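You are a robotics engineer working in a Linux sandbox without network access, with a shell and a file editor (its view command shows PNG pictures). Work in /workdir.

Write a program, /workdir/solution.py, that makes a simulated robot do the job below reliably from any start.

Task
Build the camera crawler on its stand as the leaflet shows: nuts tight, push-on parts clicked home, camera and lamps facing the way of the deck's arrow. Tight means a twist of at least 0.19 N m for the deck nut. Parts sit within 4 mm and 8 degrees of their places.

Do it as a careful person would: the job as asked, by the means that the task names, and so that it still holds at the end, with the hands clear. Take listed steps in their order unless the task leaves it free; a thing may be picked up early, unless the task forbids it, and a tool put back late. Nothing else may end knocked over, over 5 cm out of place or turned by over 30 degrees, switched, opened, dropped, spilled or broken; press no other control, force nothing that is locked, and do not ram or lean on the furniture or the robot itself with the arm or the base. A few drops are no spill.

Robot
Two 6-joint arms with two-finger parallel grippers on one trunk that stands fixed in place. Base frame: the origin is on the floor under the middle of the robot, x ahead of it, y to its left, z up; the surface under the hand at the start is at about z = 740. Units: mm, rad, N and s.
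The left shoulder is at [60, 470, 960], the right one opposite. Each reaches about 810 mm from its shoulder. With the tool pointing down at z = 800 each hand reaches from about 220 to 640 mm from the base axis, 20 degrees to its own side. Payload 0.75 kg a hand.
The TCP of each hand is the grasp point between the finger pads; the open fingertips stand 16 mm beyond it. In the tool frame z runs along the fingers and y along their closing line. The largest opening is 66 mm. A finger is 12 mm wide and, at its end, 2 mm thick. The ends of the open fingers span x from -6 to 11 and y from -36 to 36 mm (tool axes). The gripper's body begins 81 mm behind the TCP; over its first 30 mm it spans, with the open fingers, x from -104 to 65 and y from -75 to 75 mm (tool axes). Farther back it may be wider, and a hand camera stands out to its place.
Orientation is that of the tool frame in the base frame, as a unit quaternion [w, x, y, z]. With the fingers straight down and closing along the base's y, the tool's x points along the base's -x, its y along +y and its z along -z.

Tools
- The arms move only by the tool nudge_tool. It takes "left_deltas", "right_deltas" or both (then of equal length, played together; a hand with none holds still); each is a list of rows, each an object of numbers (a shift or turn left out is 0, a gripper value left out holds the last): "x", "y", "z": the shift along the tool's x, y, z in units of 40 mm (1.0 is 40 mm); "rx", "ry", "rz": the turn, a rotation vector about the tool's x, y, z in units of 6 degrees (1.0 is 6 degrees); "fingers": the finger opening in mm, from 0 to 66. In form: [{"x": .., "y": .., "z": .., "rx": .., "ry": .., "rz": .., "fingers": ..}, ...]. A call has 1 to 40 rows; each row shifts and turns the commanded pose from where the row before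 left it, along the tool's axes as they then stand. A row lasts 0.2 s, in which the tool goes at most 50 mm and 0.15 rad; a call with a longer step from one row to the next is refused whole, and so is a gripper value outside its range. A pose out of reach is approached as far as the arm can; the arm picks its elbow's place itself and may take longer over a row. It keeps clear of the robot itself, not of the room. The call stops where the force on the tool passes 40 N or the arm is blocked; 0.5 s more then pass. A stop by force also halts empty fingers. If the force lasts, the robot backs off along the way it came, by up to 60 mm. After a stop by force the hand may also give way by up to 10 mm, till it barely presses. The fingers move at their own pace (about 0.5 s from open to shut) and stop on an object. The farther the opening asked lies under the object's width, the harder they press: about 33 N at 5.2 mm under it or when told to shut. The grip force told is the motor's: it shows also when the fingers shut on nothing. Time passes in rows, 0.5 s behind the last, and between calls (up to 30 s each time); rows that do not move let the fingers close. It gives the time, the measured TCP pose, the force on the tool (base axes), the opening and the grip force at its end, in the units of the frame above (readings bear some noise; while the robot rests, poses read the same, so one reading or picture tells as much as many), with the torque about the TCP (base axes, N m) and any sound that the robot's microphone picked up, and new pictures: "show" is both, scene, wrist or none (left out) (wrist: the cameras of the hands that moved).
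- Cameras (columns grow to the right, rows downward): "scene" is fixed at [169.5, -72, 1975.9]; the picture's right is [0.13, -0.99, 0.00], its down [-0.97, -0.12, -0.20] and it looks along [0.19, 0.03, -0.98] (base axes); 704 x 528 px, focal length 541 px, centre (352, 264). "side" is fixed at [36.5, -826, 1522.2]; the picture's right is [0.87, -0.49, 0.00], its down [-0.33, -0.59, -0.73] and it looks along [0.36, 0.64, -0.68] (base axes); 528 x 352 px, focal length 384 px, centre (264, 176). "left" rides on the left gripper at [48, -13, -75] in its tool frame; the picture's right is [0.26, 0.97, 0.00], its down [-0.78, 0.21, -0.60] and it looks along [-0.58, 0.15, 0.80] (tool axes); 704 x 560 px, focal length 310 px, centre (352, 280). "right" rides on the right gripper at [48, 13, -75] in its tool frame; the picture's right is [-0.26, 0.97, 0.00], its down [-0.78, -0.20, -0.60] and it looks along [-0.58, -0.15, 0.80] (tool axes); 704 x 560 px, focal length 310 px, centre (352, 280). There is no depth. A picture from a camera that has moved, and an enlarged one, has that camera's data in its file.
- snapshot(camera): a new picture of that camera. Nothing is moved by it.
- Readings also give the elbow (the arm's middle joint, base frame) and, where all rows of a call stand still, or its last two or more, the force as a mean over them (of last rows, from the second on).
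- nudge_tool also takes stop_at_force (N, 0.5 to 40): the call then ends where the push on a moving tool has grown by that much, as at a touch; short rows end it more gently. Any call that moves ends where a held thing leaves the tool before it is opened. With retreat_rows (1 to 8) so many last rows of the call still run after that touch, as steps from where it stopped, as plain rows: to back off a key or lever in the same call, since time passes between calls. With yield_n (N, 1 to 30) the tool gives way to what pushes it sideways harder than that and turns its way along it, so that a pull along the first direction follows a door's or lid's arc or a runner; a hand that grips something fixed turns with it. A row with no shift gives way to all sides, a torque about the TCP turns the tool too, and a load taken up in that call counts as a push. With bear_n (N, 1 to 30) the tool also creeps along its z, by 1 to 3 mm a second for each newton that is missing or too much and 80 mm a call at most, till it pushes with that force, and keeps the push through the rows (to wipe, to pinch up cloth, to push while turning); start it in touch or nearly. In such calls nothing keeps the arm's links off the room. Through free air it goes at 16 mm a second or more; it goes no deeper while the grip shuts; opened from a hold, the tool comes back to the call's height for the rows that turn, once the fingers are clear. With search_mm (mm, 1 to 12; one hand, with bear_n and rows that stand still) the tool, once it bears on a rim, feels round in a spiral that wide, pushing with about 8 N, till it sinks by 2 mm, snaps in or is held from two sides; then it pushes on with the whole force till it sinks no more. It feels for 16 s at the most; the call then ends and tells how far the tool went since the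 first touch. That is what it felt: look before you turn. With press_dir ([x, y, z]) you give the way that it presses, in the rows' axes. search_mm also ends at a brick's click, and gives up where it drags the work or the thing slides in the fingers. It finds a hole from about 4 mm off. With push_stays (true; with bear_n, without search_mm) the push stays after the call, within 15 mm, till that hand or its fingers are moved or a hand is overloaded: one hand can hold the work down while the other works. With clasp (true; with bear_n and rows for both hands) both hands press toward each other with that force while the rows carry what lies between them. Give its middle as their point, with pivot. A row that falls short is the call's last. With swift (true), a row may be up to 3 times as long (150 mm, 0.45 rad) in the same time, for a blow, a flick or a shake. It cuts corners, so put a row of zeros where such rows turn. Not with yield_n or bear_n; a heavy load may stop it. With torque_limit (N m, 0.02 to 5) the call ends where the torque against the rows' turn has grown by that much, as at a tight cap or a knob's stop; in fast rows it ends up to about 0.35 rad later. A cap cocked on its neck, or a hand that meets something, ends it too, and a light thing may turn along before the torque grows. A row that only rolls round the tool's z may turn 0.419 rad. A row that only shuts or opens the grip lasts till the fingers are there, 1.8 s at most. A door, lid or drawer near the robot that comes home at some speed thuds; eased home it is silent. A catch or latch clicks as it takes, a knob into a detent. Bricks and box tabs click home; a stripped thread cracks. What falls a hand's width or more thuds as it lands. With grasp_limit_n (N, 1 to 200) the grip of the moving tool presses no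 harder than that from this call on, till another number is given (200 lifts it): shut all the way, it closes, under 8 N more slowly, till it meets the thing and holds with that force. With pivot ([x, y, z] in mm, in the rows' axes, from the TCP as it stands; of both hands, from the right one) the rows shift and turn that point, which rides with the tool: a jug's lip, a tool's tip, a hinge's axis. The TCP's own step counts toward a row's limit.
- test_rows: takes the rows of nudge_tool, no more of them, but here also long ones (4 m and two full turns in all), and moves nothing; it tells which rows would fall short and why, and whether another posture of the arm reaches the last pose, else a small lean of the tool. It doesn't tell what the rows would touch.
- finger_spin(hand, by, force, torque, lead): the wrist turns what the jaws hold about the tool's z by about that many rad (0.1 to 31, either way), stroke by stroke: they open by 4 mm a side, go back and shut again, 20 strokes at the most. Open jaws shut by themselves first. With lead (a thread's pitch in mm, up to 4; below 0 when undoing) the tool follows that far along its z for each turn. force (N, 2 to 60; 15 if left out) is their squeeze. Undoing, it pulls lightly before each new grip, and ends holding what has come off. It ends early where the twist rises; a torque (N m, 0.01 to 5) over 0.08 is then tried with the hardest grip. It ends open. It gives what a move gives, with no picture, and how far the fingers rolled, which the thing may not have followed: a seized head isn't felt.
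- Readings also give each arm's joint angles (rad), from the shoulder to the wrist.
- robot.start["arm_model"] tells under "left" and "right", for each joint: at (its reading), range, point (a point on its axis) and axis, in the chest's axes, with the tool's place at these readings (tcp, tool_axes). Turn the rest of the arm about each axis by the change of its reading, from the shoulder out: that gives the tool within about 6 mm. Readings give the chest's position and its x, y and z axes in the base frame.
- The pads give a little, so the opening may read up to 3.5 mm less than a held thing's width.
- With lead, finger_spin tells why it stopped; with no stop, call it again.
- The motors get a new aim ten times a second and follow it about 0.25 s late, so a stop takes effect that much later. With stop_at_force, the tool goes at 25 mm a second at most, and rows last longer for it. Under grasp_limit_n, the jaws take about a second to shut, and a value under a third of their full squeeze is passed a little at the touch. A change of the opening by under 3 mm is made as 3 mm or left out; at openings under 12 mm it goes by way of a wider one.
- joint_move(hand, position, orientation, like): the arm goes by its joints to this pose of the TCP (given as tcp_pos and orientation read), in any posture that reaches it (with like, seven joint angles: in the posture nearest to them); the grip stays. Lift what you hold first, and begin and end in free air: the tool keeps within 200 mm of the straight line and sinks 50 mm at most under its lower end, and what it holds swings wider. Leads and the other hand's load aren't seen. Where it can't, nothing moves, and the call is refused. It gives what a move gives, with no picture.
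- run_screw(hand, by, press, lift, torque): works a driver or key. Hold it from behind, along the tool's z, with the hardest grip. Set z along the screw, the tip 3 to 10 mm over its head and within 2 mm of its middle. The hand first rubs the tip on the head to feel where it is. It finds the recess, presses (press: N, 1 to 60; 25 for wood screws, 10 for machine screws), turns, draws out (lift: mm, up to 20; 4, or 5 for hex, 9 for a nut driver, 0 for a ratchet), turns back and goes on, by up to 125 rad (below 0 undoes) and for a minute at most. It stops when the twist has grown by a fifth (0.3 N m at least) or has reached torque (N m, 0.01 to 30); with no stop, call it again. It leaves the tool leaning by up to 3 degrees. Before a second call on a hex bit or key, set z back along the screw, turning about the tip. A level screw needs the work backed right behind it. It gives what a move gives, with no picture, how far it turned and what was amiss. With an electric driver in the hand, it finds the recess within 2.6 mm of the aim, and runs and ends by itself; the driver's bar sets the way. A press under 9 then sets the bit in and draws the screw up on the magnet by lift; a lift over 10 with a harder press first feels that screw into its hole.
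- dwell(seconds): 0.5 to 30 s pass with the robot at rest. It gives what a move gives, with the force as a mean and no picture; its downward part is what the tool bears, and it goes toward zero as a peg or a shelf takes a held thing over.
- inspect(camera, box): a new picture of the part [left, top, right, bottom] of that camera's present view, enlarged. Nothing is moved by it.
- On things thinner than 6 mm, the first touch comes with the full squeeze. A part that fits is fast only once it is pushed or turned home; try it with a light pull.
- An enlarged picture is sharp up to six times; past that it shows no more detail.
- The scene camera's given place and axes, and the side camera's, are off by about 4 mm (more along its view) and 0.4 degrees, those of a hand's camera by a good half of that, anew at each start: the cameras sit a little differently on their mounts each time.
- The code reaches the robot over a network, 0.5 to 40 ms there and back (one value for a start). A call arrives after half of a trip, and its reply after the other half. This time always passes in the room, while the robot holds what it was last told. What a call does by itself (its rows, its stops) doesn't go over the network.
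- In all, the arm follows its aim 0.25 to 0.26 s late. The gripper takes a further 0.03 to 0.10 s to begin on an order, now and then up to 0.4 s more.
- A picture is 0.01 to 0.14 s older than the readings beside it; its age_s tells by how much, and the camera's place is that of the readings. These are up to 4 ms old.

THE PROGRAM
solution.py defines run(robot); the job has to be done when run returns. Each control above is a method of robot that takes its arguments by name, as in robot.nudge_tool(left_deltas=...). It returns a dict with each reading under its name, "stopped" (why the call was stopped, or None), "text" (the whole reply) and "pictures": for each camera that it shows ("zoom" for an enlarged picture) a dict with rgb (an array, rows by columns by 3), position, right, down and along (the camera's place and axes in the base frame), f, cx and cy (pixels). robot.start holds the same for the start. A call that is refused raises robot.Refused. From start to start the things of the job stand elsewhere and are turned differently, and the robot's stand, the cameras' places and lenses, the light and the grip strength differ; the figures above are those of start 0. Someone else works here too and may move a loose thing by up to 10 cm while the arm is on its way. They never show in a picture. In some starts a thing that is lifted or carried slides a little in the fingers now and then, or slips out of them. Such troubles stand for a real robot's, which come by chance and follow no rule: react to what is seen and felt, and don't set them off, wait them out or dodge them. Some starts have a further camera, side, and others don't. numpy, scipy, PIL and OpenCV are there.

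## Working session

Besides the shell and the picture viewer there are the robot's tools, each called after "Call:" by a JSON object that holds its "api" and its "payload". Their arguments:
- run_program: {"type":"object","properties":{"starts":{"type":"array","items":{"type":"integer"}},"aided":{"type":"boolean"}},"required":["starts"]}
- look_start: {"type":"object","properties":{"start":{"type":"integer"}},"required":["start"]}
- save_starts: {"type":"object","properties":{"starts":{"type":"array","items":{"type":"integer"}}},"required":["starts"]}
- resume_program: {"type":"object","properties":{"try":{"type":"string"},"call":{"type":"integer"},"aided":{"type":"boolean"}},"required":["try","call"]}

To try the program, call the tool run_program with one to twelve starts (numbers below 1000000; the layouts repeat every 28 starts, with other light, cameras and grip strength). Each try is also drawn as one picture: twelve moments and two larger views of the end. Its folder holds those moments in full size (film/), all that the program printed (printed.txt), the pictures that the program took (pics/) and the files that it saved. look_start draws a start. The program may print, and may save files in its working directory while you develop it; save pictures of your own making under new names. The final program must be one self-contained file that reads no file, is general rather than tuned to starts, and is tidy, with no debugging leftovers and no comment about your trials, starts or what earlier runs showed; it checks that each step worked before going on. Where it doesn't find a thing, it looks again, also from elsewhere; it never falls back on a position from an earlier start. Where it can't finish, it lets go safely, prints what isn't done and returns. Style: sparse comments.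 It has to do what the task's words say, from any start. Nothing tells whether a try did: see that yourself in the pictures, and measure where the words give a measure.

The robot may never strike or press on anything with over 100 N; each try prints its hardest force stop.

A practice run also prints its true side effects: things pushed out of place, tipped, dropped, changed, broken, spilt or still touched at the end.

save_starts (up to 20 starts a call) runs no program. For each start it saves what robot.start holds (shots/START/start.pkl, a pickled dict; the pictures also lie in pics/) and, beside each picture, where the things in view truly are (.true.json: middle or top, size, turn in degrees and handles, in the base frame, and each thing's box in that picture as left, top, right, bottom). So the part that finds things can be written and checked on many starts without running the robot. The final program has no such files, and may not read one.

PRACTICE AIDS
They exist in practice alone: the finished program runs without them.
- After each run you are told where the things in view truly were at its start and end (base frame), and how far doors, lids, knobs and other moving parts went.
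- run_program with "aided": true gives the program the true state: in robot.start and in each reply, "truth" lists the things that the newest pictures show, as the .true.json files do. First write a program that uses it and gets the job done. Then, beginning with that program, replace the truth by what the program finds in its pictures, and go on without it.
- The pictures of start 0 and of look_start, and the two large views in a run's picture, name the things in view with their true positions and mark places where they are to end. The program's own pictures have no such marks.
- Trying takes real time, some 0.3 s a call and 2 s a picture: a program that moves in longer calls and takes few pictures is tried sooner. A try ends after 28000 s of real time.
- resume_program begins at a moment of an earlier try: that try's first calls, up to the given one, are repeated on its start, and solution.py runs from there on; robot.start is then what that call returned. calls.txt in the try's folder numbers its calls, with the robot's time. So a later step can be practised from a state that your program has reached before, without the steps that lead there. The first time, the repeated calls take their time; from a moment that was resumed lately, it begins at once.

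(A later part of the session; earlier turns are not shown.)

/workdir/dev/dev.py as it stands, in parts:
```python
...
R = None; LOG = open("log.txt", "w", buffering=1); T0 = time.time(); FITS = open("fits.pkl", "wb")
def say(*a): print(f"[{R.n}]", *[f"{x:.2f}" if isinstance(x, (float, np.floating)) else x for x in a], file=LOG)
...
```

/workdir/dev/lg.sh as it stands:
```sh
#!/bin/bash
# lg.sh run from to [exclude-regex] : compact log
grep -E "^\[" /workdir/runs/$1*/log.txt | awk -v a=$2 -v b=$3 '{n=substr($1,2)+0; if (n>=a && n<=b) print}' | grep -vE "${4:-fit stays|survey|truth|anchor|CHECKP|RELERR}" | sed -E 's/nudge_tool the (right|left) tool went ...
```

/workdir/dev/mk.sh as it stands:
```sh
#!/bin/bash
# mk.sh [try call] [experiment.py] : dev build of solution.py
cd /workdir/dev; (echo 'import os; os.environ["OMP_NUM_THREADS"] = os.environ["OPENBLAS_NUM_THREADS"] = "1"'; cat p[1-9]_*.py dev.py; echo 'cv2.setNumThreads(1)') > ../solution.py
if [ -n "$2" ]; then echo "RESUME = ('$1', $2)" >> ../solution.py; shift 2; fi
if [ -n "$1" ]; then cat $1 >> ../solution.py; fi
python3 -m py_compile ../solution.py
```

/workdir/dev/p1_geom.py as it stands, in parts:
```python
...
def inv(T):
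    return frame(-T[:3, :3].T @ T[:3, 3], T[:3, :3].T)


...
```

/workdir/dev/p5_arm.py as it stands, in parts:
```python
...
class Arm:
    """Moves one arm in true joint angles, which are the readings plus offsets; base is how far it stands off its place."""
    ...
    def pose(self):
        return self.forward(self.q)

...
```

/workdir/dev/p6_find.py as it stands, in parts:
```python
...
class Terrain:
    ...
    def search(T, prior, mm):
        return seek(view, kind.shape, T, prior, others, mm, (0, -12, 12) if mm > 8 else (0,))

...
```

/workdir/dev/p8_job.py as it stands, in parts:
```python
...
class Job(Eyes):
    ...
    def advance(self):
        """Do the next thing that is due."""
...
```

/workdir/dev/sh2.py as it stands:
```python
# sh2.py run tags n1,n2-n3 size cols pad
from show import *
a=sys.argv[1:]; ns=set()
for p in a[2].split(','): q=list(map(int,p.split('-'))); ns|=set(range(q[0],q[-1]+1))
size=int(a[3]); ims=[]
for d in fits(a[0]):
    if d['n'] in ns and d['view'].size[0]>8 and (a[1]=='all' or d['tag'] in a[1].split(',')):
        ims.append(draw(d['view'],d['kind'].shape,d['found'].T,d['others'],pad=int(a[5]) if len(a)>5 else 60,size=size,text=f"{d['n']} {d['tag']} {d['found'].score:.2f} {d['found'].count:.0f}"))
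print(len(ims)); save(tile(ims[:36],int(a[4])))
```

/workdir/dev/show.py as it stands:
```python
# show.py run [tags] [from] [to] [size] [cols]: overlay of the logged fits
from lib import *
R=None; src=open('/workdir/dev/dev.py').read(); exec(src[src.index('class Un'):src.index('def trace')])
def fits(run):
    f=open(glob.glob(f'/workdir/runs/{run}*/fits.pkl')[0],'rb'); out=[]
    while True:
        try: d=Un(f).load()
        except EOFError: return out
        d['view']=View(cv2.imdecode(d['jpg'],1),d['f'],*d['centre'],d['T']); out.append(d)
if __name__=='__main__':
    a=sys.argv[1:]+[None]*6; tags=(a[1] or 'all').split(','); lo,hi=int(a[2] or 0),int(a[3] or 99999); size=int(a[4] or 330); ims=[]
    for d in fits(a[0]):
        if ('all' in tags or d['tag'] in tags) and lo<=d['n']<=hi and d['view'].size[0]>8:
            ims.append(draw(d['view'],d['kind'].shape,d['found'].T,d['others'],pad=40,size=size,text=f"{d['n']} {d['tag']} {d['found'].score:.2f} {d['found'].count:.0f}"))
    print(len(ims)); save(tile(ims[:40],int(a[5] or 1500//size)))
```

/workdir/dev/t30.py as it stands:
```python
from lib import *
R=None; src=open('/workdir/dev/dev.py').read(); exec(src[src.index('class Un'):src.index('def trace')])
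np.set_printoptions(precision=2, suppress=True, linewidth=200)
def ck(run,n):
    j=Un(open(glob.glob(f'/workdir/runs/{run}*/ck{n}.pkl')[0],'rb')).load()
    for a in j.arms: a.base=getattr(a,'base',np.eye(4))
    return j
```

View /workdir/pics/m.png

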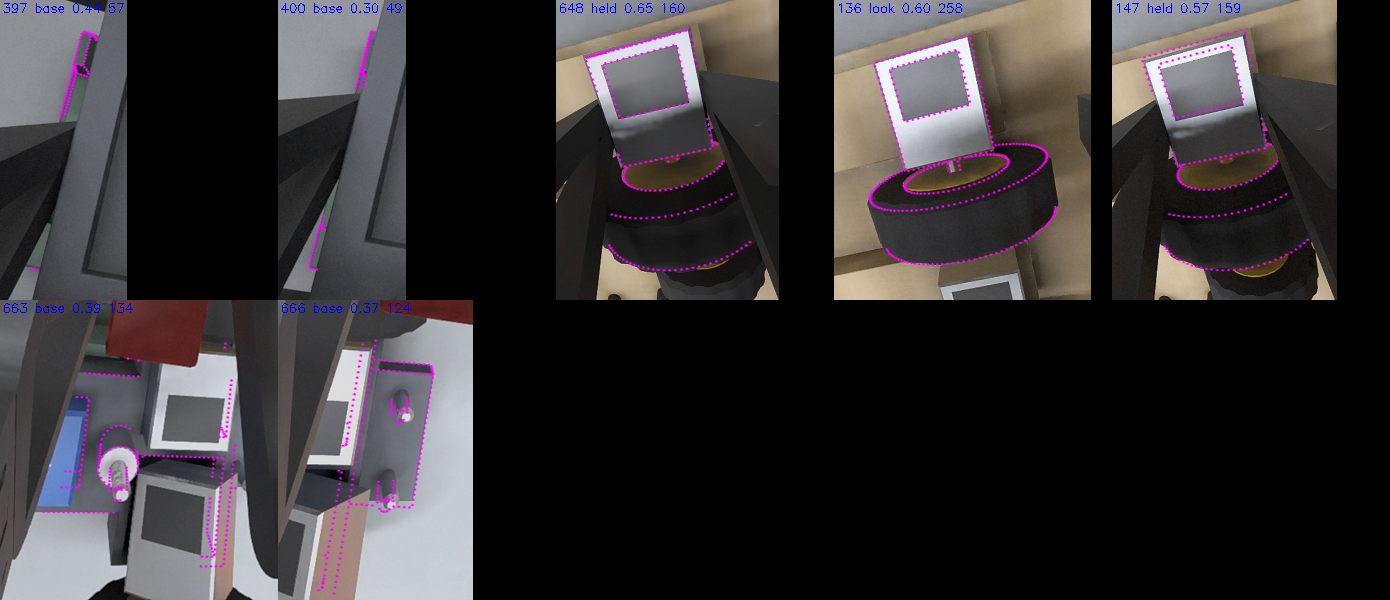

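```bash
cd /workdir/dev; cat > t54.py <<'E'
import re,glob,sys,numpy as np
def v(l): return np.array(re.search(r'\[([^]]*)\]',l[l.index(']')+1:]).group(1).split(),float)
for d in sorted(glob.glob('/workdir/runs/'+sys.argv[1]+'_start*')):
    cur=[]; rel=''
    for l in open(d+'/log.txt'):
        if 'RELERR' in l: rel=re.sub(' +',' ',l.strip())
        m=re.search(r'say (hover|down|felt|seen) ([a-z ]+) \[',l)
        if not m or m.group(2)!=sys.argv[2]: continue
        if m.group(1)=='hover': cur=[]
        cur.append(v(l))
        if m.group(1)=='seen' and len(cur)>int(sys.argv[3]): print(d[-13:],rel,l[:6],' '.join(f"({x[0]:.1f},{x[1]:.1f}){x[2]:.0f}" for x in cur),cur[0][3:],cur[-2][3:],cur[-1][3:])
E
python3 t54.py '0[34][07]' bumper 8
```

```text
037_start1011 [598] RELERR bumper [ 1.1 -0.2 0.2] tool [ 1.1 -0.1 0.4] base [ 1.1 -0.1 -0.4] [614]  (0.6,-0.3)20 (-0.6,-0.3)16 (0.4,-0.2)16 (1.3,0.6)17 (0.9,0.4)16 (0.3,0.6)17 (-1.3,0.5)16 (-1.0,0.5)14 (-1.1,-0.1)12 (-1.8,0.6)10 (-1.8,0.7)10 [ 0.5  0.2 -0.1] [-0.3 -0.1 -0.1] [ 0.7 -0.  -0.2]
037_start1014 [630] RELERR bumper [-0.5 -2.9 0.9] tool [ 2.6 0.1 -1.5] base [ 1.8 -1.5 -0.4] [659]  (-0.1,-0.1)19 (0.5,1.8)16 (-0.3,1.9)15 (3.2,1.3)17 (3.3,1.5)17 (3.3,2.0)19 (1.1,0.3)17 (0.3,-0.2)17 (0.7,-0.7)17 (2.3,-1.3)17 (4.3,0.0)17 (4.1,0.9)17 (3.8,3.9)16 (3.7,3.9)16 (-0.4,2.2)12 (-0.5,2.2)12 [-0.2 -0.1 -0.2] [ 0.2 -0.2 -0.4] [-0.  -0.1 -0.4]
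040_start1015 [847] RELERR bumper [-0.9 0.5 0.1] tool [-0.5 0.9 -0. ] base [ 1.5 -0.7 -0.1] [896]  (-0.2,-0.1)17 (0.1,-0.1)17 (1.2,1.1)16 (1.3,0.2)16 (0.5,0.5)16 (1.3,1.6)16 (-2.7,2.2)18 (0.4,2.5)20 (-1.4,0.6)18 (-1.4,-0.5)19 (-0.1,-1.4)17 (-0.7,-0.5)19 (1.9,0.9)20 (0.4,-1.1)18 (0.4,-0.8)16 (2.0,-1.5)17 (3.9,0.2)17 (4.6,0.2)17 (2.1,1.4)16 (1.9,1.6)18 (0.4,1.8)17 (0.9,2.0)16 (-2.0,3.1)17 (-1.4,-0.1)18 (-1.7,-0.3)18 (-1.6,-1.4)17 (-1.8,-1.4)17 (0.5,-4.6)19 (1.1,-4.8)19 (2.4,-2.7)18 (3.1,-2.3)17 (2.9,-2.2)17 [ 0.6 -0.4 -0.1] [ 0.1 -0.3 -0. ] [ 0.   0.3 -0.1]
040_start1016 [570] RELERR bumper [1.1 0.6 2.7] tool [-0.6 1. -2.7] base [ 0.8 2.1 -0.7] [587]  (-0.2,-0.1)18 (0.3,2.2)16 (0.2,1.9)15 (1.4,3.3)16 (1.3,3.6)16 (-0.5,2.6)16 (-1.1,1.6)16 (-1.5,0.8)16 (0.5,-0.9)12 (0.7,-1.1)12 [-0.5 -0.1 -0. ] [ 0.1  0.  -0.1] [-0.5 -0.6 -0.3]
040_start1016 [642] RELERR bumper [ -4.1 -13.7 -15.2] tool [ -9.2 -14. 12.3] base [ 4.2 15.9 16.5] [658]  (-2.3,-1.3)19 (-2.4,-1.3)17 (-2.3,-1.5)17 (-2.5,-2.9)18 (-2.6,-2.7)18 (-3.3,-2.9)16 (-3.3,-2.3)13 (-3.1,-2.3)12 (-0.1,-3.8)13 [ 0.6  0.2 -0.5] [-0.2 -0.  -1. ] [-4.2 -8.   0.4]
040_start1016 [706] RELERR bumper [-2.4 -0.8 -4.8] tool [-0.9 -1.8 5. ] base [2.2 3.2 5. ] [753]  (2.1,2.6)22 (0.7,5.1)15 (0.3,4.3)14 (-0.4,1.6)15 (-0.7,1.3)14 (-1.6,-0.1)16 (-1.6,-0.2)15 (-2.8,-5.6)20 (-1.9,-7.1)20 (-1.5,-7.8)20 (-1.6,-11.7)21 (-1.7,-11.8)21 (-3.3,-10.7)21 (-2.9,-11.0)21 (-4.9,-10.2)22 (-4.7,-10.3)21 (-5.9,-10.2)22 (-5.7,-10.3)22 (-5.2,-10.5)22 (-4.7,-10.8)21 (-3.2,-11.9)21 (-2.8,-12.0)21 (-2.1,-12.0)21 (-2.0,-12.1)21 (-1.1,-12.5)20 (-1.1,-12.5)20 (-1.9,-10.9)17 (-1.8,-10.8)17 (-1.9,-10.8)16 [-0.2 -0.1  0.3] [-0.9  0.  -1.1] [-0.6  0.8 -0.1]
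040_start1019 [484] RELERR bumper [-0.2 -1. 3.7] tool [ 1.1 -0.4 -3.7] base [ 0.3 2.1 -0.3] [501]  (0.4,-0.1)18 (-0.4,-0.1)14 (-0.0,0.9)13 (0.2,0.5)12 (1.5,-0.5)15 (2.0,-0.9)14 (-0.3,2.1)14 (0.1,1.9)13 (-1.0,1.5)13 (-0.4,1.4)11 (-0.4,1.7)11 [-0.4 -0.5 -0.2] [ 0.  -0.2 -0.1] [-0.6 -0.5 -0. ]
040_start1021 [665] RELERR bumper [-0.4 1.2 0.3] tool [ 1.2 -0.1 0.4] base [ 2.6 2.9 -0.4] [715]  (-1.0,-1.5)17 (-0.5,-1.2)15 (-0.5,-0.9)15 (1.9,-0.1)17 (1.0,-0.2)17 (-0.0,1.7)17 (-0.3,1.3)17 (-0.8,0.1)16 (0.4,1.0)16 (-1.6,0.0)18 (-2.1,-0.1)16 (-1.0,-0.4)16 (-1.0,-1.6)16 (-1.0,-1.0)16 (-0.3,-1.8)17 (1.0,-0.6)17 (3.1,0.2)17 (2.5,0.3)17 (3.5,1.1)17 (3.9,1.5)17 (0.4,3.1)17 (0.5,2.2)17 (-2.9,0.9)17 (-1.9,1.4)17 (-3.0,-0.7)17 (-2.5,-0.3)17 (-1.3,-2.5)17 (-0.7,-1.7)18 (0.7,-3.5)17 (1.9,-2.5)17 (3.5,-1.2)17 (3.5,-0.8)17 (2.9,-0.9)18 [-0.2 -0.4 -0.2] [ 0.3 -0.1 -0.1] [ 1.   1.1 -0.1]
```

```bash
cd /workdir/dev; ./lg.sh 040_start1016 586 780 "fit stays|survey|anchor|CHECKP|RELERR|say down|fit held" 210 | sed -E "s/\('stand'[^)]*\), //" | head -48; ls /workdir/runs/040_start1016/film
```

```text
[587] seen bumper [0.7 -1.1 11.8 -0.5 -0.6 -0.3] w20.00
[593] base chassis 0.61 345 [0.6 -0.3 -0.1 0.1 -0.1 0.] at [391.8 107.6 785.9] 
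[594] seated bumper 0.65 150 [-0.4 -0.7 1.3 -0.4 0.5 1.1] at [343.1 4.7 797.] [0. 0.]
[595] truth [('chassis', 392.0, 110.0, 65.0, 0, [786.0, 847.0]), ('bumper', 344.0, 8.0, -114.0, 0, [796.0, 816.0])] model [343.5 5.4 805.6] 65
[598] look bumper 0.63 101 [-1.4 -1. -7. 1.2 -0.3 -0.3] at [336.5 -235.9 748.7] [0.5 -0.5]
[600] look bumper 0.76 146 [0.2 -0.2 -0.1 -0.2 0.2 -0.] at [336.7 -236.1 748.7] [1.5 -0.5]
[608] pinch 20.00 22 [0.2 -1.4 1.6 -0.3 -0.1 -0.1]
[624] look bumper 0.74 100 [0.9 -2.7 -0.2 0. 0.1 -0.1] at [490.9 599.3 784.8] [2.5 -0.5]
[630] pinch 20.00 22 [0.2 -0.2 -0.8 -0.1 -0. -0.1]
[636] base chassis 0.77 161 [0.1 0.4 -0.2 -0.2 -0. -0.] at [391.8 108. 785.8] 
[642] base chassis 0.16 125 [-0.1 2.2 0.2 0. -0. -0.3] at [391.8 110.2 786.2] 
[647] hover bumper [-2.3 -1.3 18.6 0.6 0.2 -0.5] w20.20
[658] seen bumper [-0.1 -3.8 13.1 -4.2 -8. 0.4] w20.00
[663] base chassis 0.39 134 [4.3 5.6 -0.2 0. 0.1 2.6] at [396.2 113.6 785.8] 
[666] base chassis 0.37 124 [-1. 2.8 0. 0. -0. 0.2] at [390.8 110.8 786.] 
[666] TROUBLE the crawler is not where it was 
[687] look bumper 0.74 115 [-0.7 -2.4 0.3 0. -0. -0.8] at [490.3 616.9 785.1] [10.3 -0.5]
[694] pinch 20.00 22 [-0.2 -0.3 -0.1 -0.1 -0.1 0.1]
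[700] base chassis 0.44 203 [0.1 4.7 -0.3 -0.1 0. -1.4] at [392. 112.7 785.7] 
[706] base chassis 0.59 142 [-0.2 0. -0.6 -0.1 0. 0.1] at [391.7 112.8 785.4] 
[711] hover bumper [2.1 2.6 22.5 -0.2 -0.1 0.3] w19.80
[753] seen bumper [-1.9 -10.8 16.5 -0.6 0.8 -0.1] w20.00
[758] base chassis 0.53 172 [-0.4 -5.5 -0.1 -0.1 -0.1 1.7] at [391.3 107.2 785.9] 
[764] base chassis 0.74 97 [-0.5 0.3 -0.5 -0. -0.1 -0.1] at [390.8 107.5 785.5] 
[768] hover bumper [1. -0.8 18.5 -0.3 0. -0.] w20.00
[771] seen bumper [-1.1 -0.1 10.4 -0.3 1. 0.] w20.00
[777] base chassis 0.63 332 [0.1 -0.9 -0.7 -0.1 0.1 0.3] at [390.9 106.6 785.3] 
[778] seated bumper 0.66 151 [0. 1.6 2.5 -0.2 0. -0.3] at [438.3 210.9 797.5] [0. 0.]
[779] truth [('chassis', 391.0, 110.0, 66.0, 0, [786.0, 847.0]), ('bumper', 438.0, 212.0, -115.0, 0, [796.0, 816.0])] model [438.2 209.3 804.9] 65
00_0s.png
01_112s.png
02_292s.png
03_662s.png
04_992s.png
05_1234s.png
06_1554s.png
07_1999s.png
08_2380s.png
09_2617s.png
10_2711s.png
11_2726s.png
```

```bash
cd /workdir/dev; ./lg.sh 040_start1016 631 648 "XXX" 210; python3 sh2.py 040_start1016 held,heldfar,base 633-642,700-706,758 370 4 160; python3 - <<'E'
from t30 import *
import glob
b=ck('040_start1016',647); a=[a for a in b.arms if a.load][0]; s=b.hover[0]
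print(a.side,a.pick.grip,(inv(s.T)@a.pose).round(2),a.hold.round(2),(inv(s.base.T)@s.T).round(1))
E
```

```text
[633] held bumper 0.63 121 [-3.2 -0. 1.6 -0.3 -0.9 -0.3] at [491.5 621.6 843.1] [2.5 -0.5]
[635] held bumper 0.63 122 [1.4 0. 0. -0.5 1.6 -0.5] at [447.8 209.8 860.3] [3.5 -0.5]
[636] base chassis 0.77 161 [0.1 0.4 -0.2 -0.2 -0. -0.] at [391.8 108. 785.8] 
[641] held bumper 0.65 106 [-0.2 -0.3 -1. 0.8 -1.5 0.3] at [447.3 220.8 821.6] [4.5 -0.5]
[642] base chassis 0.16 125 [-0.1 2.2 0.2 0. -0. -0.3] at [391.8 110.2 786.2] 
[642] RELERR bumper [-4.1 -13.7 -15.2] tool [-9.2 -14. 12.3] base [4.2 15.9 16.5]
[647] CHECKPOINT 7 clock 1190.8 real 823 cpu 167
[647] hover bumper [-2.3 -1.3 18.6 0.6 0.2 -0.5] w20.20
[648] down bumper [-2.4 -1.3 17.2 0.1 0.1 -0.4] w20.20
9
left 3 [[ 0.01  1.    0.01 -2.11]
 [ 0.85 -0.02  0.52 -5.46]
 [ 0.52  0.   -0.85 47.49]
 [ 0.    0.    0.    1.  ]] [[-0.01 -0.86  0.51 -9.07]
 [-1.    0.01 -0.01 -0.29]
 [ 0.   -0.51 -0.86 28.26]
 [ 0.    0.    0.    1.  ]] [[  1.  -0.   0. 113.]
 [ -0.   1.  -0.   0.]
 [  0.  -0.   1.  10.]
 [  0.   0.   0.   1.]]
```

View /workdir/pics/m.png

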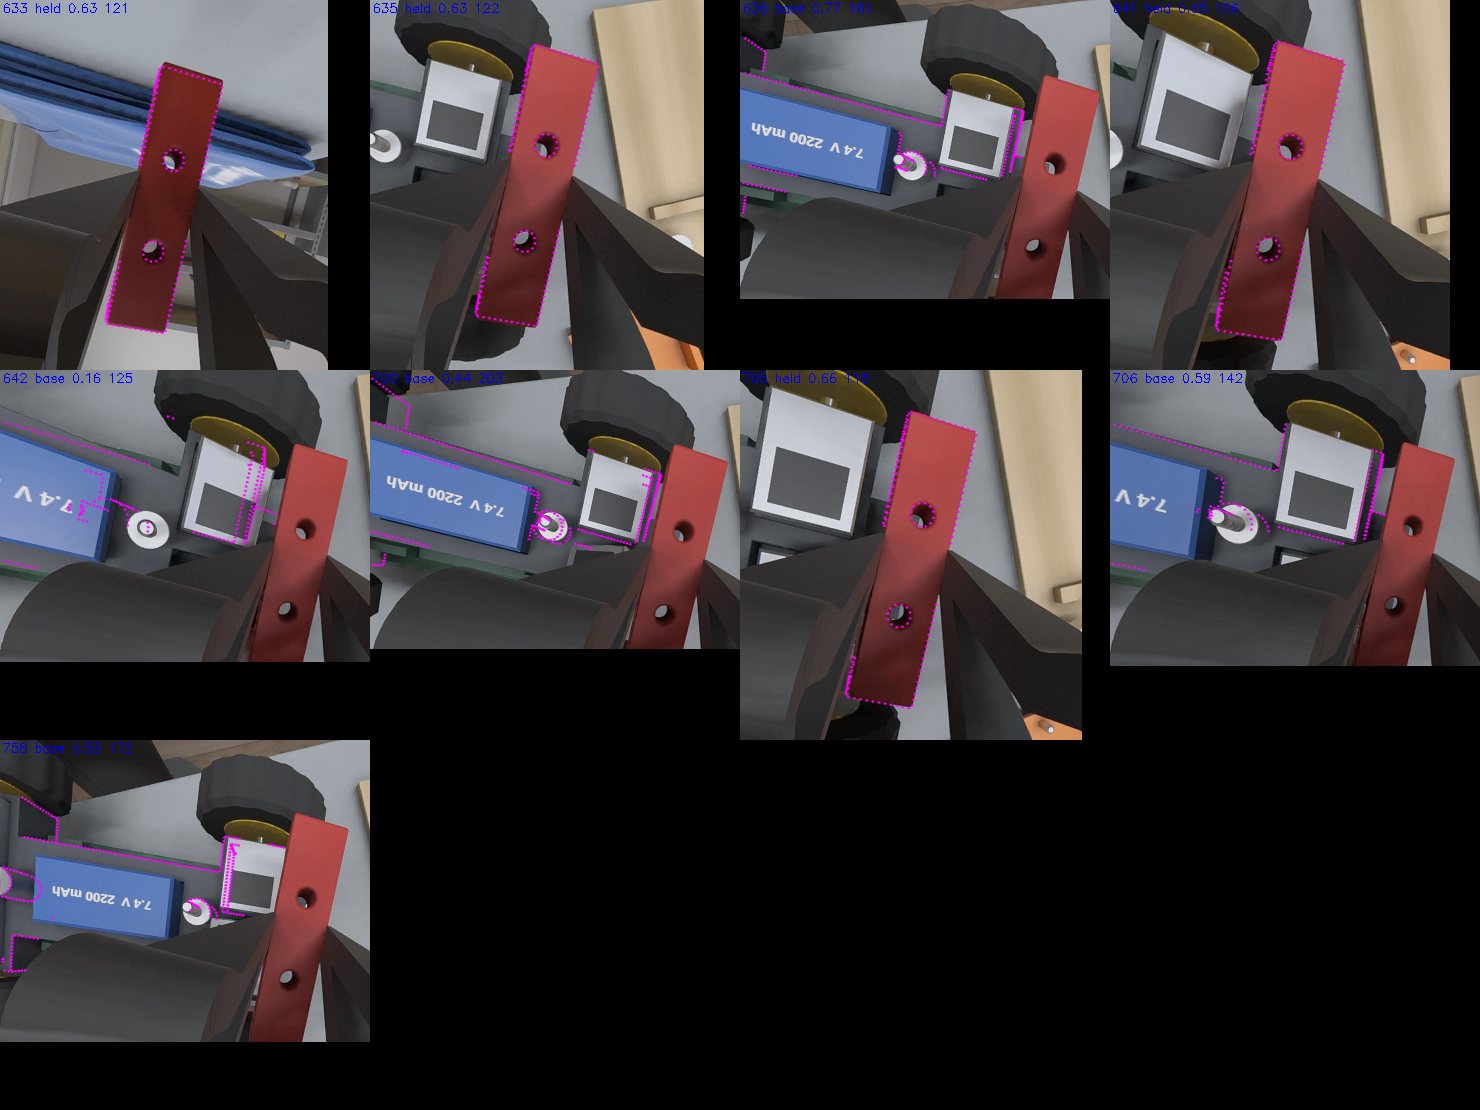

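```bash
cd /workdir/dev; ls /workdir/runs/040_start1016/ck6*; cat > x.py <<'E'
VERBOSE=True
def EXPERIMENT(job):
    send=Arm.send
    def s2(self,rows,**o):
        send(self,rows,**o)
        if job.target:
            t=R.r.snapshot(camera="scene").get("truth",[]); t=t["things"] if isinstance(t,dict) else t
            say("   q",self.q,"seatframe",(inv(job.target.T)@self.pose@self.hold)[:3,3].round(1),[(x["centre"],x["tilt"]) for x in t if "chassis" in x["name"]])
        if R.n>648: raise KeyError
    Arm.send=s2
    job.advance()
E
n=$(ls /workdir/runs/040_start1016/ck6[12]*.pkl | tail -1 | sed -E 's/.*ck([0-9]+).pkl/\1/'); echo $n; ./mk.sh 040_start1016 $n x.py
```

```text
/workdir/runs/040_start1016/ck622.pkl
/workdir/runs/040_start1016/ck64.pkl
/workdir/runs/040_start1016/ck647.pkl
622
```

```bash
cd /workdir/dev; cat mk.sh; cat x.py; wc -l p*.py
```

```text
#!/bin/bash
# mk.sh [try call] [experiment.py] : dev build of solution.py
cd /workdir/dev; (echo 'import os; os.environ["OMP_NUM_THREADS"] = os.environ["OPENBLAS_NUM_THREADS"] = "1"'; cat p[1-9]_*.py dev.py; echo 'cv2.setNumThreads(1)') > ../solution.py
if [ -n "$2" ]; then echo "RESUME = ('$1', $2)" >> ../solution.py; shift 2; fi
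if [ -n "$1" ]; then cat $1 >> ../solution.py; fi
python3 -m py_compile ../solution.py
VERBOSE=True
def EXPERIMENT(job):
    send=Arm.send
    def s2(self,rows,**o):
        send(self,rows,**o)
        if job.target:
            t=R.r.snapshot(camera="scene").get("truth",[]); t=t["things"] if isinstance(t,dict) else t
            say("   q",self.q,"seatframe",(inv(job.target.T)@self.pose@self.hold)[:3,3].round(1),[(x["centre"],x["tilt"]) for x in t if "chassis" in x["name"]])
        if R.n>648: raise KeyError
    Arm.send=s2
    job.advance()
   222 p1_geom.py
   291 p2_vision.py
    54 p3_kin.py
   185 p4_parts.py
   284 p5_arm.py
   367 p6_find.py
   528 p7_plan.py
   829 p8_job.py
   142 pm.py
  2902 total
```

Call:
{"api": "resume_program", "payload": {"try": "040_start1016", "call": 622, "aided": true}}

```text
start 1016: the program ran to its end; ended at 1195 s after 37 calls; force stops 0; side effects: crawler bumper is still touched; crawler bumper does not stay where it was left; picture: runs/041_start1016/film.png
truly, at the start (base frame, mm): work stand middle [521.0, 131.0, 768.0], turned -94.0 degrees; crawler chassis middle [443.0, 580.0, 777.0], turned 170.0 degrees; drive wheel unit middle [492.0, -35.0, 772.0], turned 171.0 degrees; drive wheel unit middle [529.0, -189.0, 787.0], turned -90.0 degrees; drive wheel unit middle [652.0, -384.0, 769.0], turned 174.0 degrees; drive wheel unit middle [619.0, -189.0, 787.0], turned -90.0 degrees; battery pack middle [420.0, 362.0, 762.0], turned -90.0 degrees; crawler bumper middle [338.0, -234.0, 759.0], turned 31.0 degrees; crawler bumper middle [352.0, -406.0, 750.0], turned 3.0 degrees; crawler deck middle [599.0, 339.0, 767.0], turned -82.0 degrees; roll bar middle [517.0, -263.0, 799.0],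 turned 0.0 degrees; roll bar middle [517.0, -309.0, 799.0], turned 0.0 degrees; radio receiver middle [302.0, 440.0, 752.0], turned -178.0 degrees; mast camera middle [540.0, -395.0, 760.0], turned -170.0 degrees; deck nut middle [471.0, -357.0, 752.0], turned 84.0 degrees; deck nut middle [412.0, 114.0, 752.0], turned -55.0 degrees
truly, at the end (base frame, mm): work stand middle [392.0, 110.0, 768.0], turned -114.0 degrees; crawler chassis middle [397.0, 130.0, 836.0], turned 60.0 degrees; drive wheel unit middle [397.0, 46.0, 864.0], turned 60.0 degrees; drive wheel unit middle [325.0, 86.0, 861.0], turned -120.0 degrees; drive wheel unit middle [475.0, 181.0, 812.0], turned 65.0 degrees; drive wheel unit middle [396.0, 209.0, 796.0], turned -120.0 degrees; battery pack middle [396.0, 130.0, 833.0], turned -120.0 degrees; crawler bumper middle [439.0, 213.0, 830.0], turned -113.0 degrees; crawler bumper middle [344.0, 37.0, 874.0], turned -119.0 degrees; crawler deck middle [599.0, 339.0, 767.0], turned -82.0 degrees; roll bar middle [517.0, -263.0, 799.0], turned 0.0 degrees; roll bar middle [517.0, -309.0, 799.0], turned 0.0 degrees; radio receiver middle [302.0, 440.0, 752.0], turned -178.0 degrees; mast camera middle [717.0, 588.0, 760.0], turned -123.0 degrees; deck nut middle [471.0, -357.0, 752.0], turned 84.0 degrees; deck nut middle [513.0, 325.0, 761.0], turned -36.0 degrees
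rim
    self.follow([self.q + step / 2, self.q + step])
    ~~~~~~~~~~~^^^^^^^^^^^^^^^^^^^^^^^^^^^^^^^^^^^^
  File "solution.py", line 923, in follow
    self.send(rows)
    ~~~~~~~~~^^^^^^
  File "solution.py", line 2856, in s2
    if R.n>648: raise KeyError
                ^^^^^^^^^^^^^^
KeyError

rss 160 done 7 calls 649 real 575 cpu 4 filled 7
```

```bash
cd /workdir/runs/041_start1016; cut -c1-260 log.txt | head -120
```

```text
[623]   nudge l 6  [488.2 577.  849.1] F [-4.3  1.2 -0.6] w 66.10 bias [ -3. -12.  -7.   3.   0.  -4.]
[624] fit look bumper 0.73 99 [ 0.9 -3.2 -0.3 -0.   0.1 -1.6] at [490.9 598.8 784.7] [ 2.5 -0.5]
[625]   nudge l 4  [491.5 592.4 850.6] F [ 5.   0.2 -0.6] w 36.00 bias [ -2. -14. -10.   1.  -0.   1.]
[626]   nudge l 5  [489.6 591.8 821.5] F [ 0.1 -0.2 -1.1] w 36.00 bias [ -3. -12.  -8.   3.   0.  -1.]
[626]   reach [ 1.12 -0.45  0.28] [ 1.1 -0.5  0.9  0.3 -0.3 -0.1]
[627]   nudge l 5  [491.6 592.1 822.5] F [ 0.8 -0.1  0. ] w 36.00 bias [ -5. -12.  -9.   6.   2.  -4.]
[627]   reach [-0.98 -0.73 -0.03] [-0.9 -0.7 -0.1 -0.   0.2  0.3]
[628]   nudge l 5  [491.4 591.9 822.3] F [-0.5  1.   0. ] w 36.00 bias [ -5. -12. -10.   3.   3.  -2.]
[628]   reach [-0.75 -0.52  0.03] [-0.7 -0.5  0.1  0.   0.1  0.2]
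[629]   nudge l 4  [489.5 591.8 809.2] F [ 1.4  0.5 -2.7] w 36.00 bias [ -5. -12.  -8.   1.   2.  -2.]
[630]   nudge l 4  [490.9 591.7 799.3] F [ 2.9 -1.3 -2.1] w 36.00 bias [ -6. -14.  -9.   2.   1.  -2.]
[631]   nudge l 4  [490.3 591.7 792.1] F [-1.2  1.3 -1.8] w 36.00 bias [ -6. -15.  -8.   2.   2.  -2.]
[631]   reach [ 0.32 -0.32  0.07] [ 0.3 -0.3  0.2  0.1  0.1  0.1]
[632]   nudge l 1  [490.2 591.7 792.1] F [-1.2 -0.2  0.4] w 20.00 bias [ -7. -14. -10.   1.   4.  -1.]
[632] pinch 20.00 22 [-0.4  0.3 -0.2 -0.2 -0.   0. ]
[633]   nudge l 5  [492.3 591.1 823.4] F [ 6.1 -1.1 -1.6] w 20.00 bias [ -7. -14. -10.   1.   4.  -1.]
[634]   nudge l 5  [493.1 591.  849.4] F [ 0.3  0.4 -1.2] w 20.00 bias [ -7. -13.  -9.   2.   6.  -3.]
[635] fit held bumper 0.63 115 [-3.9  0.6  2.8 -1.4 -0.4 -0.5] at [493.3 622.5 843. ] [ 2.5 -0.5]
[636]   nudge l 29  [451.6 205.5 894.8] F [-11.5   6.8  -2.3] w 20.00 bias [ -7. -12.  -7.   2.   6.  -5.]
[636]    q [-0.56  0.93  0.72 -0.07  2.02 -0.14] seatframe [ 1.6 -6.  66.9] [([392.0, 110.0, 816.0], 0)]
[637] fit held bumper 0.59 107 [-0.  -0.1 -0.1  0.2  0.6  0. ] at [446.3 208.5 863. ] [ 1.8 -0.5]
[638] fit base chassis 0.70 162 [ 0.4  0.3 -0.1 -0.2  0.  -0.1] at [392.2 107.9 785.9] 
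[639]   nudge l 7  [444.  208.4 874.8] F [-7.   5.4 -1.8] w 20.00 bias [ -5. -10. -16.  -4.   4.  -3.]
[639]    q [-0.56  0.88  0.87 -0.08  1.9  -0.13] seatframe [-0.4  1.9 47.6] [([392.0, 110.0, 816.0], 0)]
[640]   nudge l 4  [450.2 213.9 861.7] F [-0.2  4.6 11.3] w 20.00 bias [ -4. -13. -16.  -4.   2.  -1.]
[640]    q [-0.55  0.88  0.91 -0.08  1.85 -0.12] seatframe [ 7.2 -1.9 34.4] [([394.0, 115.0, 824.0], 9)]
[640]   reach [-4.55 -5.73 -3.24] [ -4.5  -5.8 -10.9   0.1   0.6  -0.7]
[641]   nudge l 5  [452.2 217.6 855. ] F [-3.   7.6 10.8] w 20.00 bias [-11.  -3. -14.  -6.  -5.  -1.]
[641]    q [-0.54  0.9   0.9  -0.06  1.85 -0.12] seatframe [11.9 -1.9 27.7] [([395.0, 120.0, 830.0], 15)]
[641]   reach [-6.61 -9.54 -1.26] [-6.6 -9.5 -4.2 -0.9  0.5 -0.6]
[642]   nudge l 5  [452.2 217.1 855.3] F [ 9.8  2.3 12.2] w 20.00 bias [-21.  -1. -10. -13. -10.  -2.]
[642]    q [-0.54  0.9   0.9  -0.07  1.84 -0.12] seatframe [11.4 -2.3 27.9] [([395.0, 120.0, 830.0], 16)]
[643] fit held bumper 0.52 108 [-0.1  0.1 -0.1  0.  -0.2 -0.2] at [447.9 219.2 823.4] [ 2.8 -0.5]
[644] fit base chassis 0.16 122 [ 1.8 13.7 -0.   0.  -0.  -2.4] at [394.  121.7 786. ] 
[644] RELERR bumper [-4.3 -9.4 -8.8] tool [ -4.3 -10.2   7.8] base [ 2.8 12.  13.4]
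[645]   nudge l 4  [450.1 217.7 845.9] F [ 7.5  4.3 11.5] w 20.00 bias [-29.   1.  -6. -21. -15.   1.]
[645]    q [-0.54  0.91  0.92 -0.07  1.83 -0.12] seatframe [10.9  0.1 18.7] [([397.0, 130.0, 837.0], 26)]
[645]   reach [-4.62 -9.89  0.11] [-4.5 -9.6  0.4 -0.7  0.2 -0.9]
[646]   nudge l 5  [449.9 216.  846.4] F [ 1.6  9.3 12.3] w 20.00 bias [-38.   2. -10. -26. -14.   1.]
[646]    q [-0.54  0.91  0.92 -0.08  1.83 -0.12] seatframe [ 9.  -0.5 19.1] [([397.0, 130.0, 836.0], 25)]
[646]   reach [-4.37 -7.94 -0.01] [-4.3 -7.9 -0.  -0.2  0.1 -1. ]
[647]   nudge l 5  [448.4 213.8 846.6] F [-1.5 11.8 11.7] w 20.00 bias [-47.   2.  -9. -29. -17.   2.]
[647]    q [-0.55  0.91  0.92 -0.08  1.83 -0.11] seatframe [ 6.3 -0.1 19.3] [([397.0, 130.0, 836.0], 25)]
[647]   reach [-2.77 -5.6  -0.08] [-2.8 -5.7 -0.3  0.  -0.1 -0.8]
[648]   nudge l 5  [445.8 209.6 846.7] F [ 4.9  7.5 12.1] w 20.20 bias [-54.   2.  -9. -28. -18.   1.]
[648]    q [-0.56  0.9   0.92 -0.08  1.82 -0.12] seatframe [ 1.5  0.4 19.4] [([397.0, 130.0, 836.0], 25)]
[648]   reach [-0.27 -1.5  -0.12] [-0.2 -1.6 -0.4  0.1  0.1 -0.4]
[649]   nudge l 5  [445.5 208.5 846.8] F [-1.5 10.  10. ] w 20.20 bias [-56.   4. -11. -28. -18.   3.]
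[649]    q [-0.56  0.9   0.92 -0.08  1.82 -0.12] seatframe [ 0.3  0.1 19.5] [([397.0, 130.0, 836.0], 25)]
[649] Traceback (most recent call last):
  File "solution.py", line 2840, in run
    (EXPERIMENT or Job.build)(JOB)
    ~~~~~~~~~~~~~~~~~~~~~~~~~^^^^^
  File "solution.py", line 2858, in EXPERIMENT
    job.advance()
    ~~~~~~~~~~~^^
  File "solution.py", line 2670, in advance
    self.fit_next(seat.kind)
    ~~~~~~~~~~~~~^^^^^^^^^^^
  File "solution.py", line 2656, in fit_next
    self.insert(route.pick.arm, seat, inv(seat.entry) @ route.put.part)
    ~~~~~~~~~~~^^^^^^^^^^^^^^^^^^^^^^^^^^^^^^^^^^^^^^^^^^^^^^^^^^^^^^^^
  File "solution.py", line 2525, in insert
    arm.reach(goal(seat.depth + 3.5, aside), 0.5, 4, (arm.hold @ inv(twin))[:3, 3])
    ~~~~~~~~~^^^^^^^^^^^^^^^^^^^^^^^^^^^^^^^^^^^^^^^^^^^^^^^^^^^^^^^^^^^^^^^^^^^^^^
  File "solution.py", line 959, in reach
    if max(norm(off), 40 * norm(gap(self.pose, T)[3:])) < within or not self.trim(T, tip, upward):
                                                                        ~~~~~~~~~^^^^^^^^^^^^^^^^
  File "solution.py", line 949, in trim
    self.follow([self.q + step / 2, self.q + step])
    ~~~~~~~~~~~^^^^^^^^^^^^^^^^^^^^^^^^^^^^^^^^^^^^
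  File "solution.py", line 923, in follow
    self.send(rows)
    ~~~~~~~~~^^^^^^
  File "solution.py", line 2856, in s2
    if R.n>648: raise KeyError
                ^^^^^^^^^^^^^^
KeyError
```

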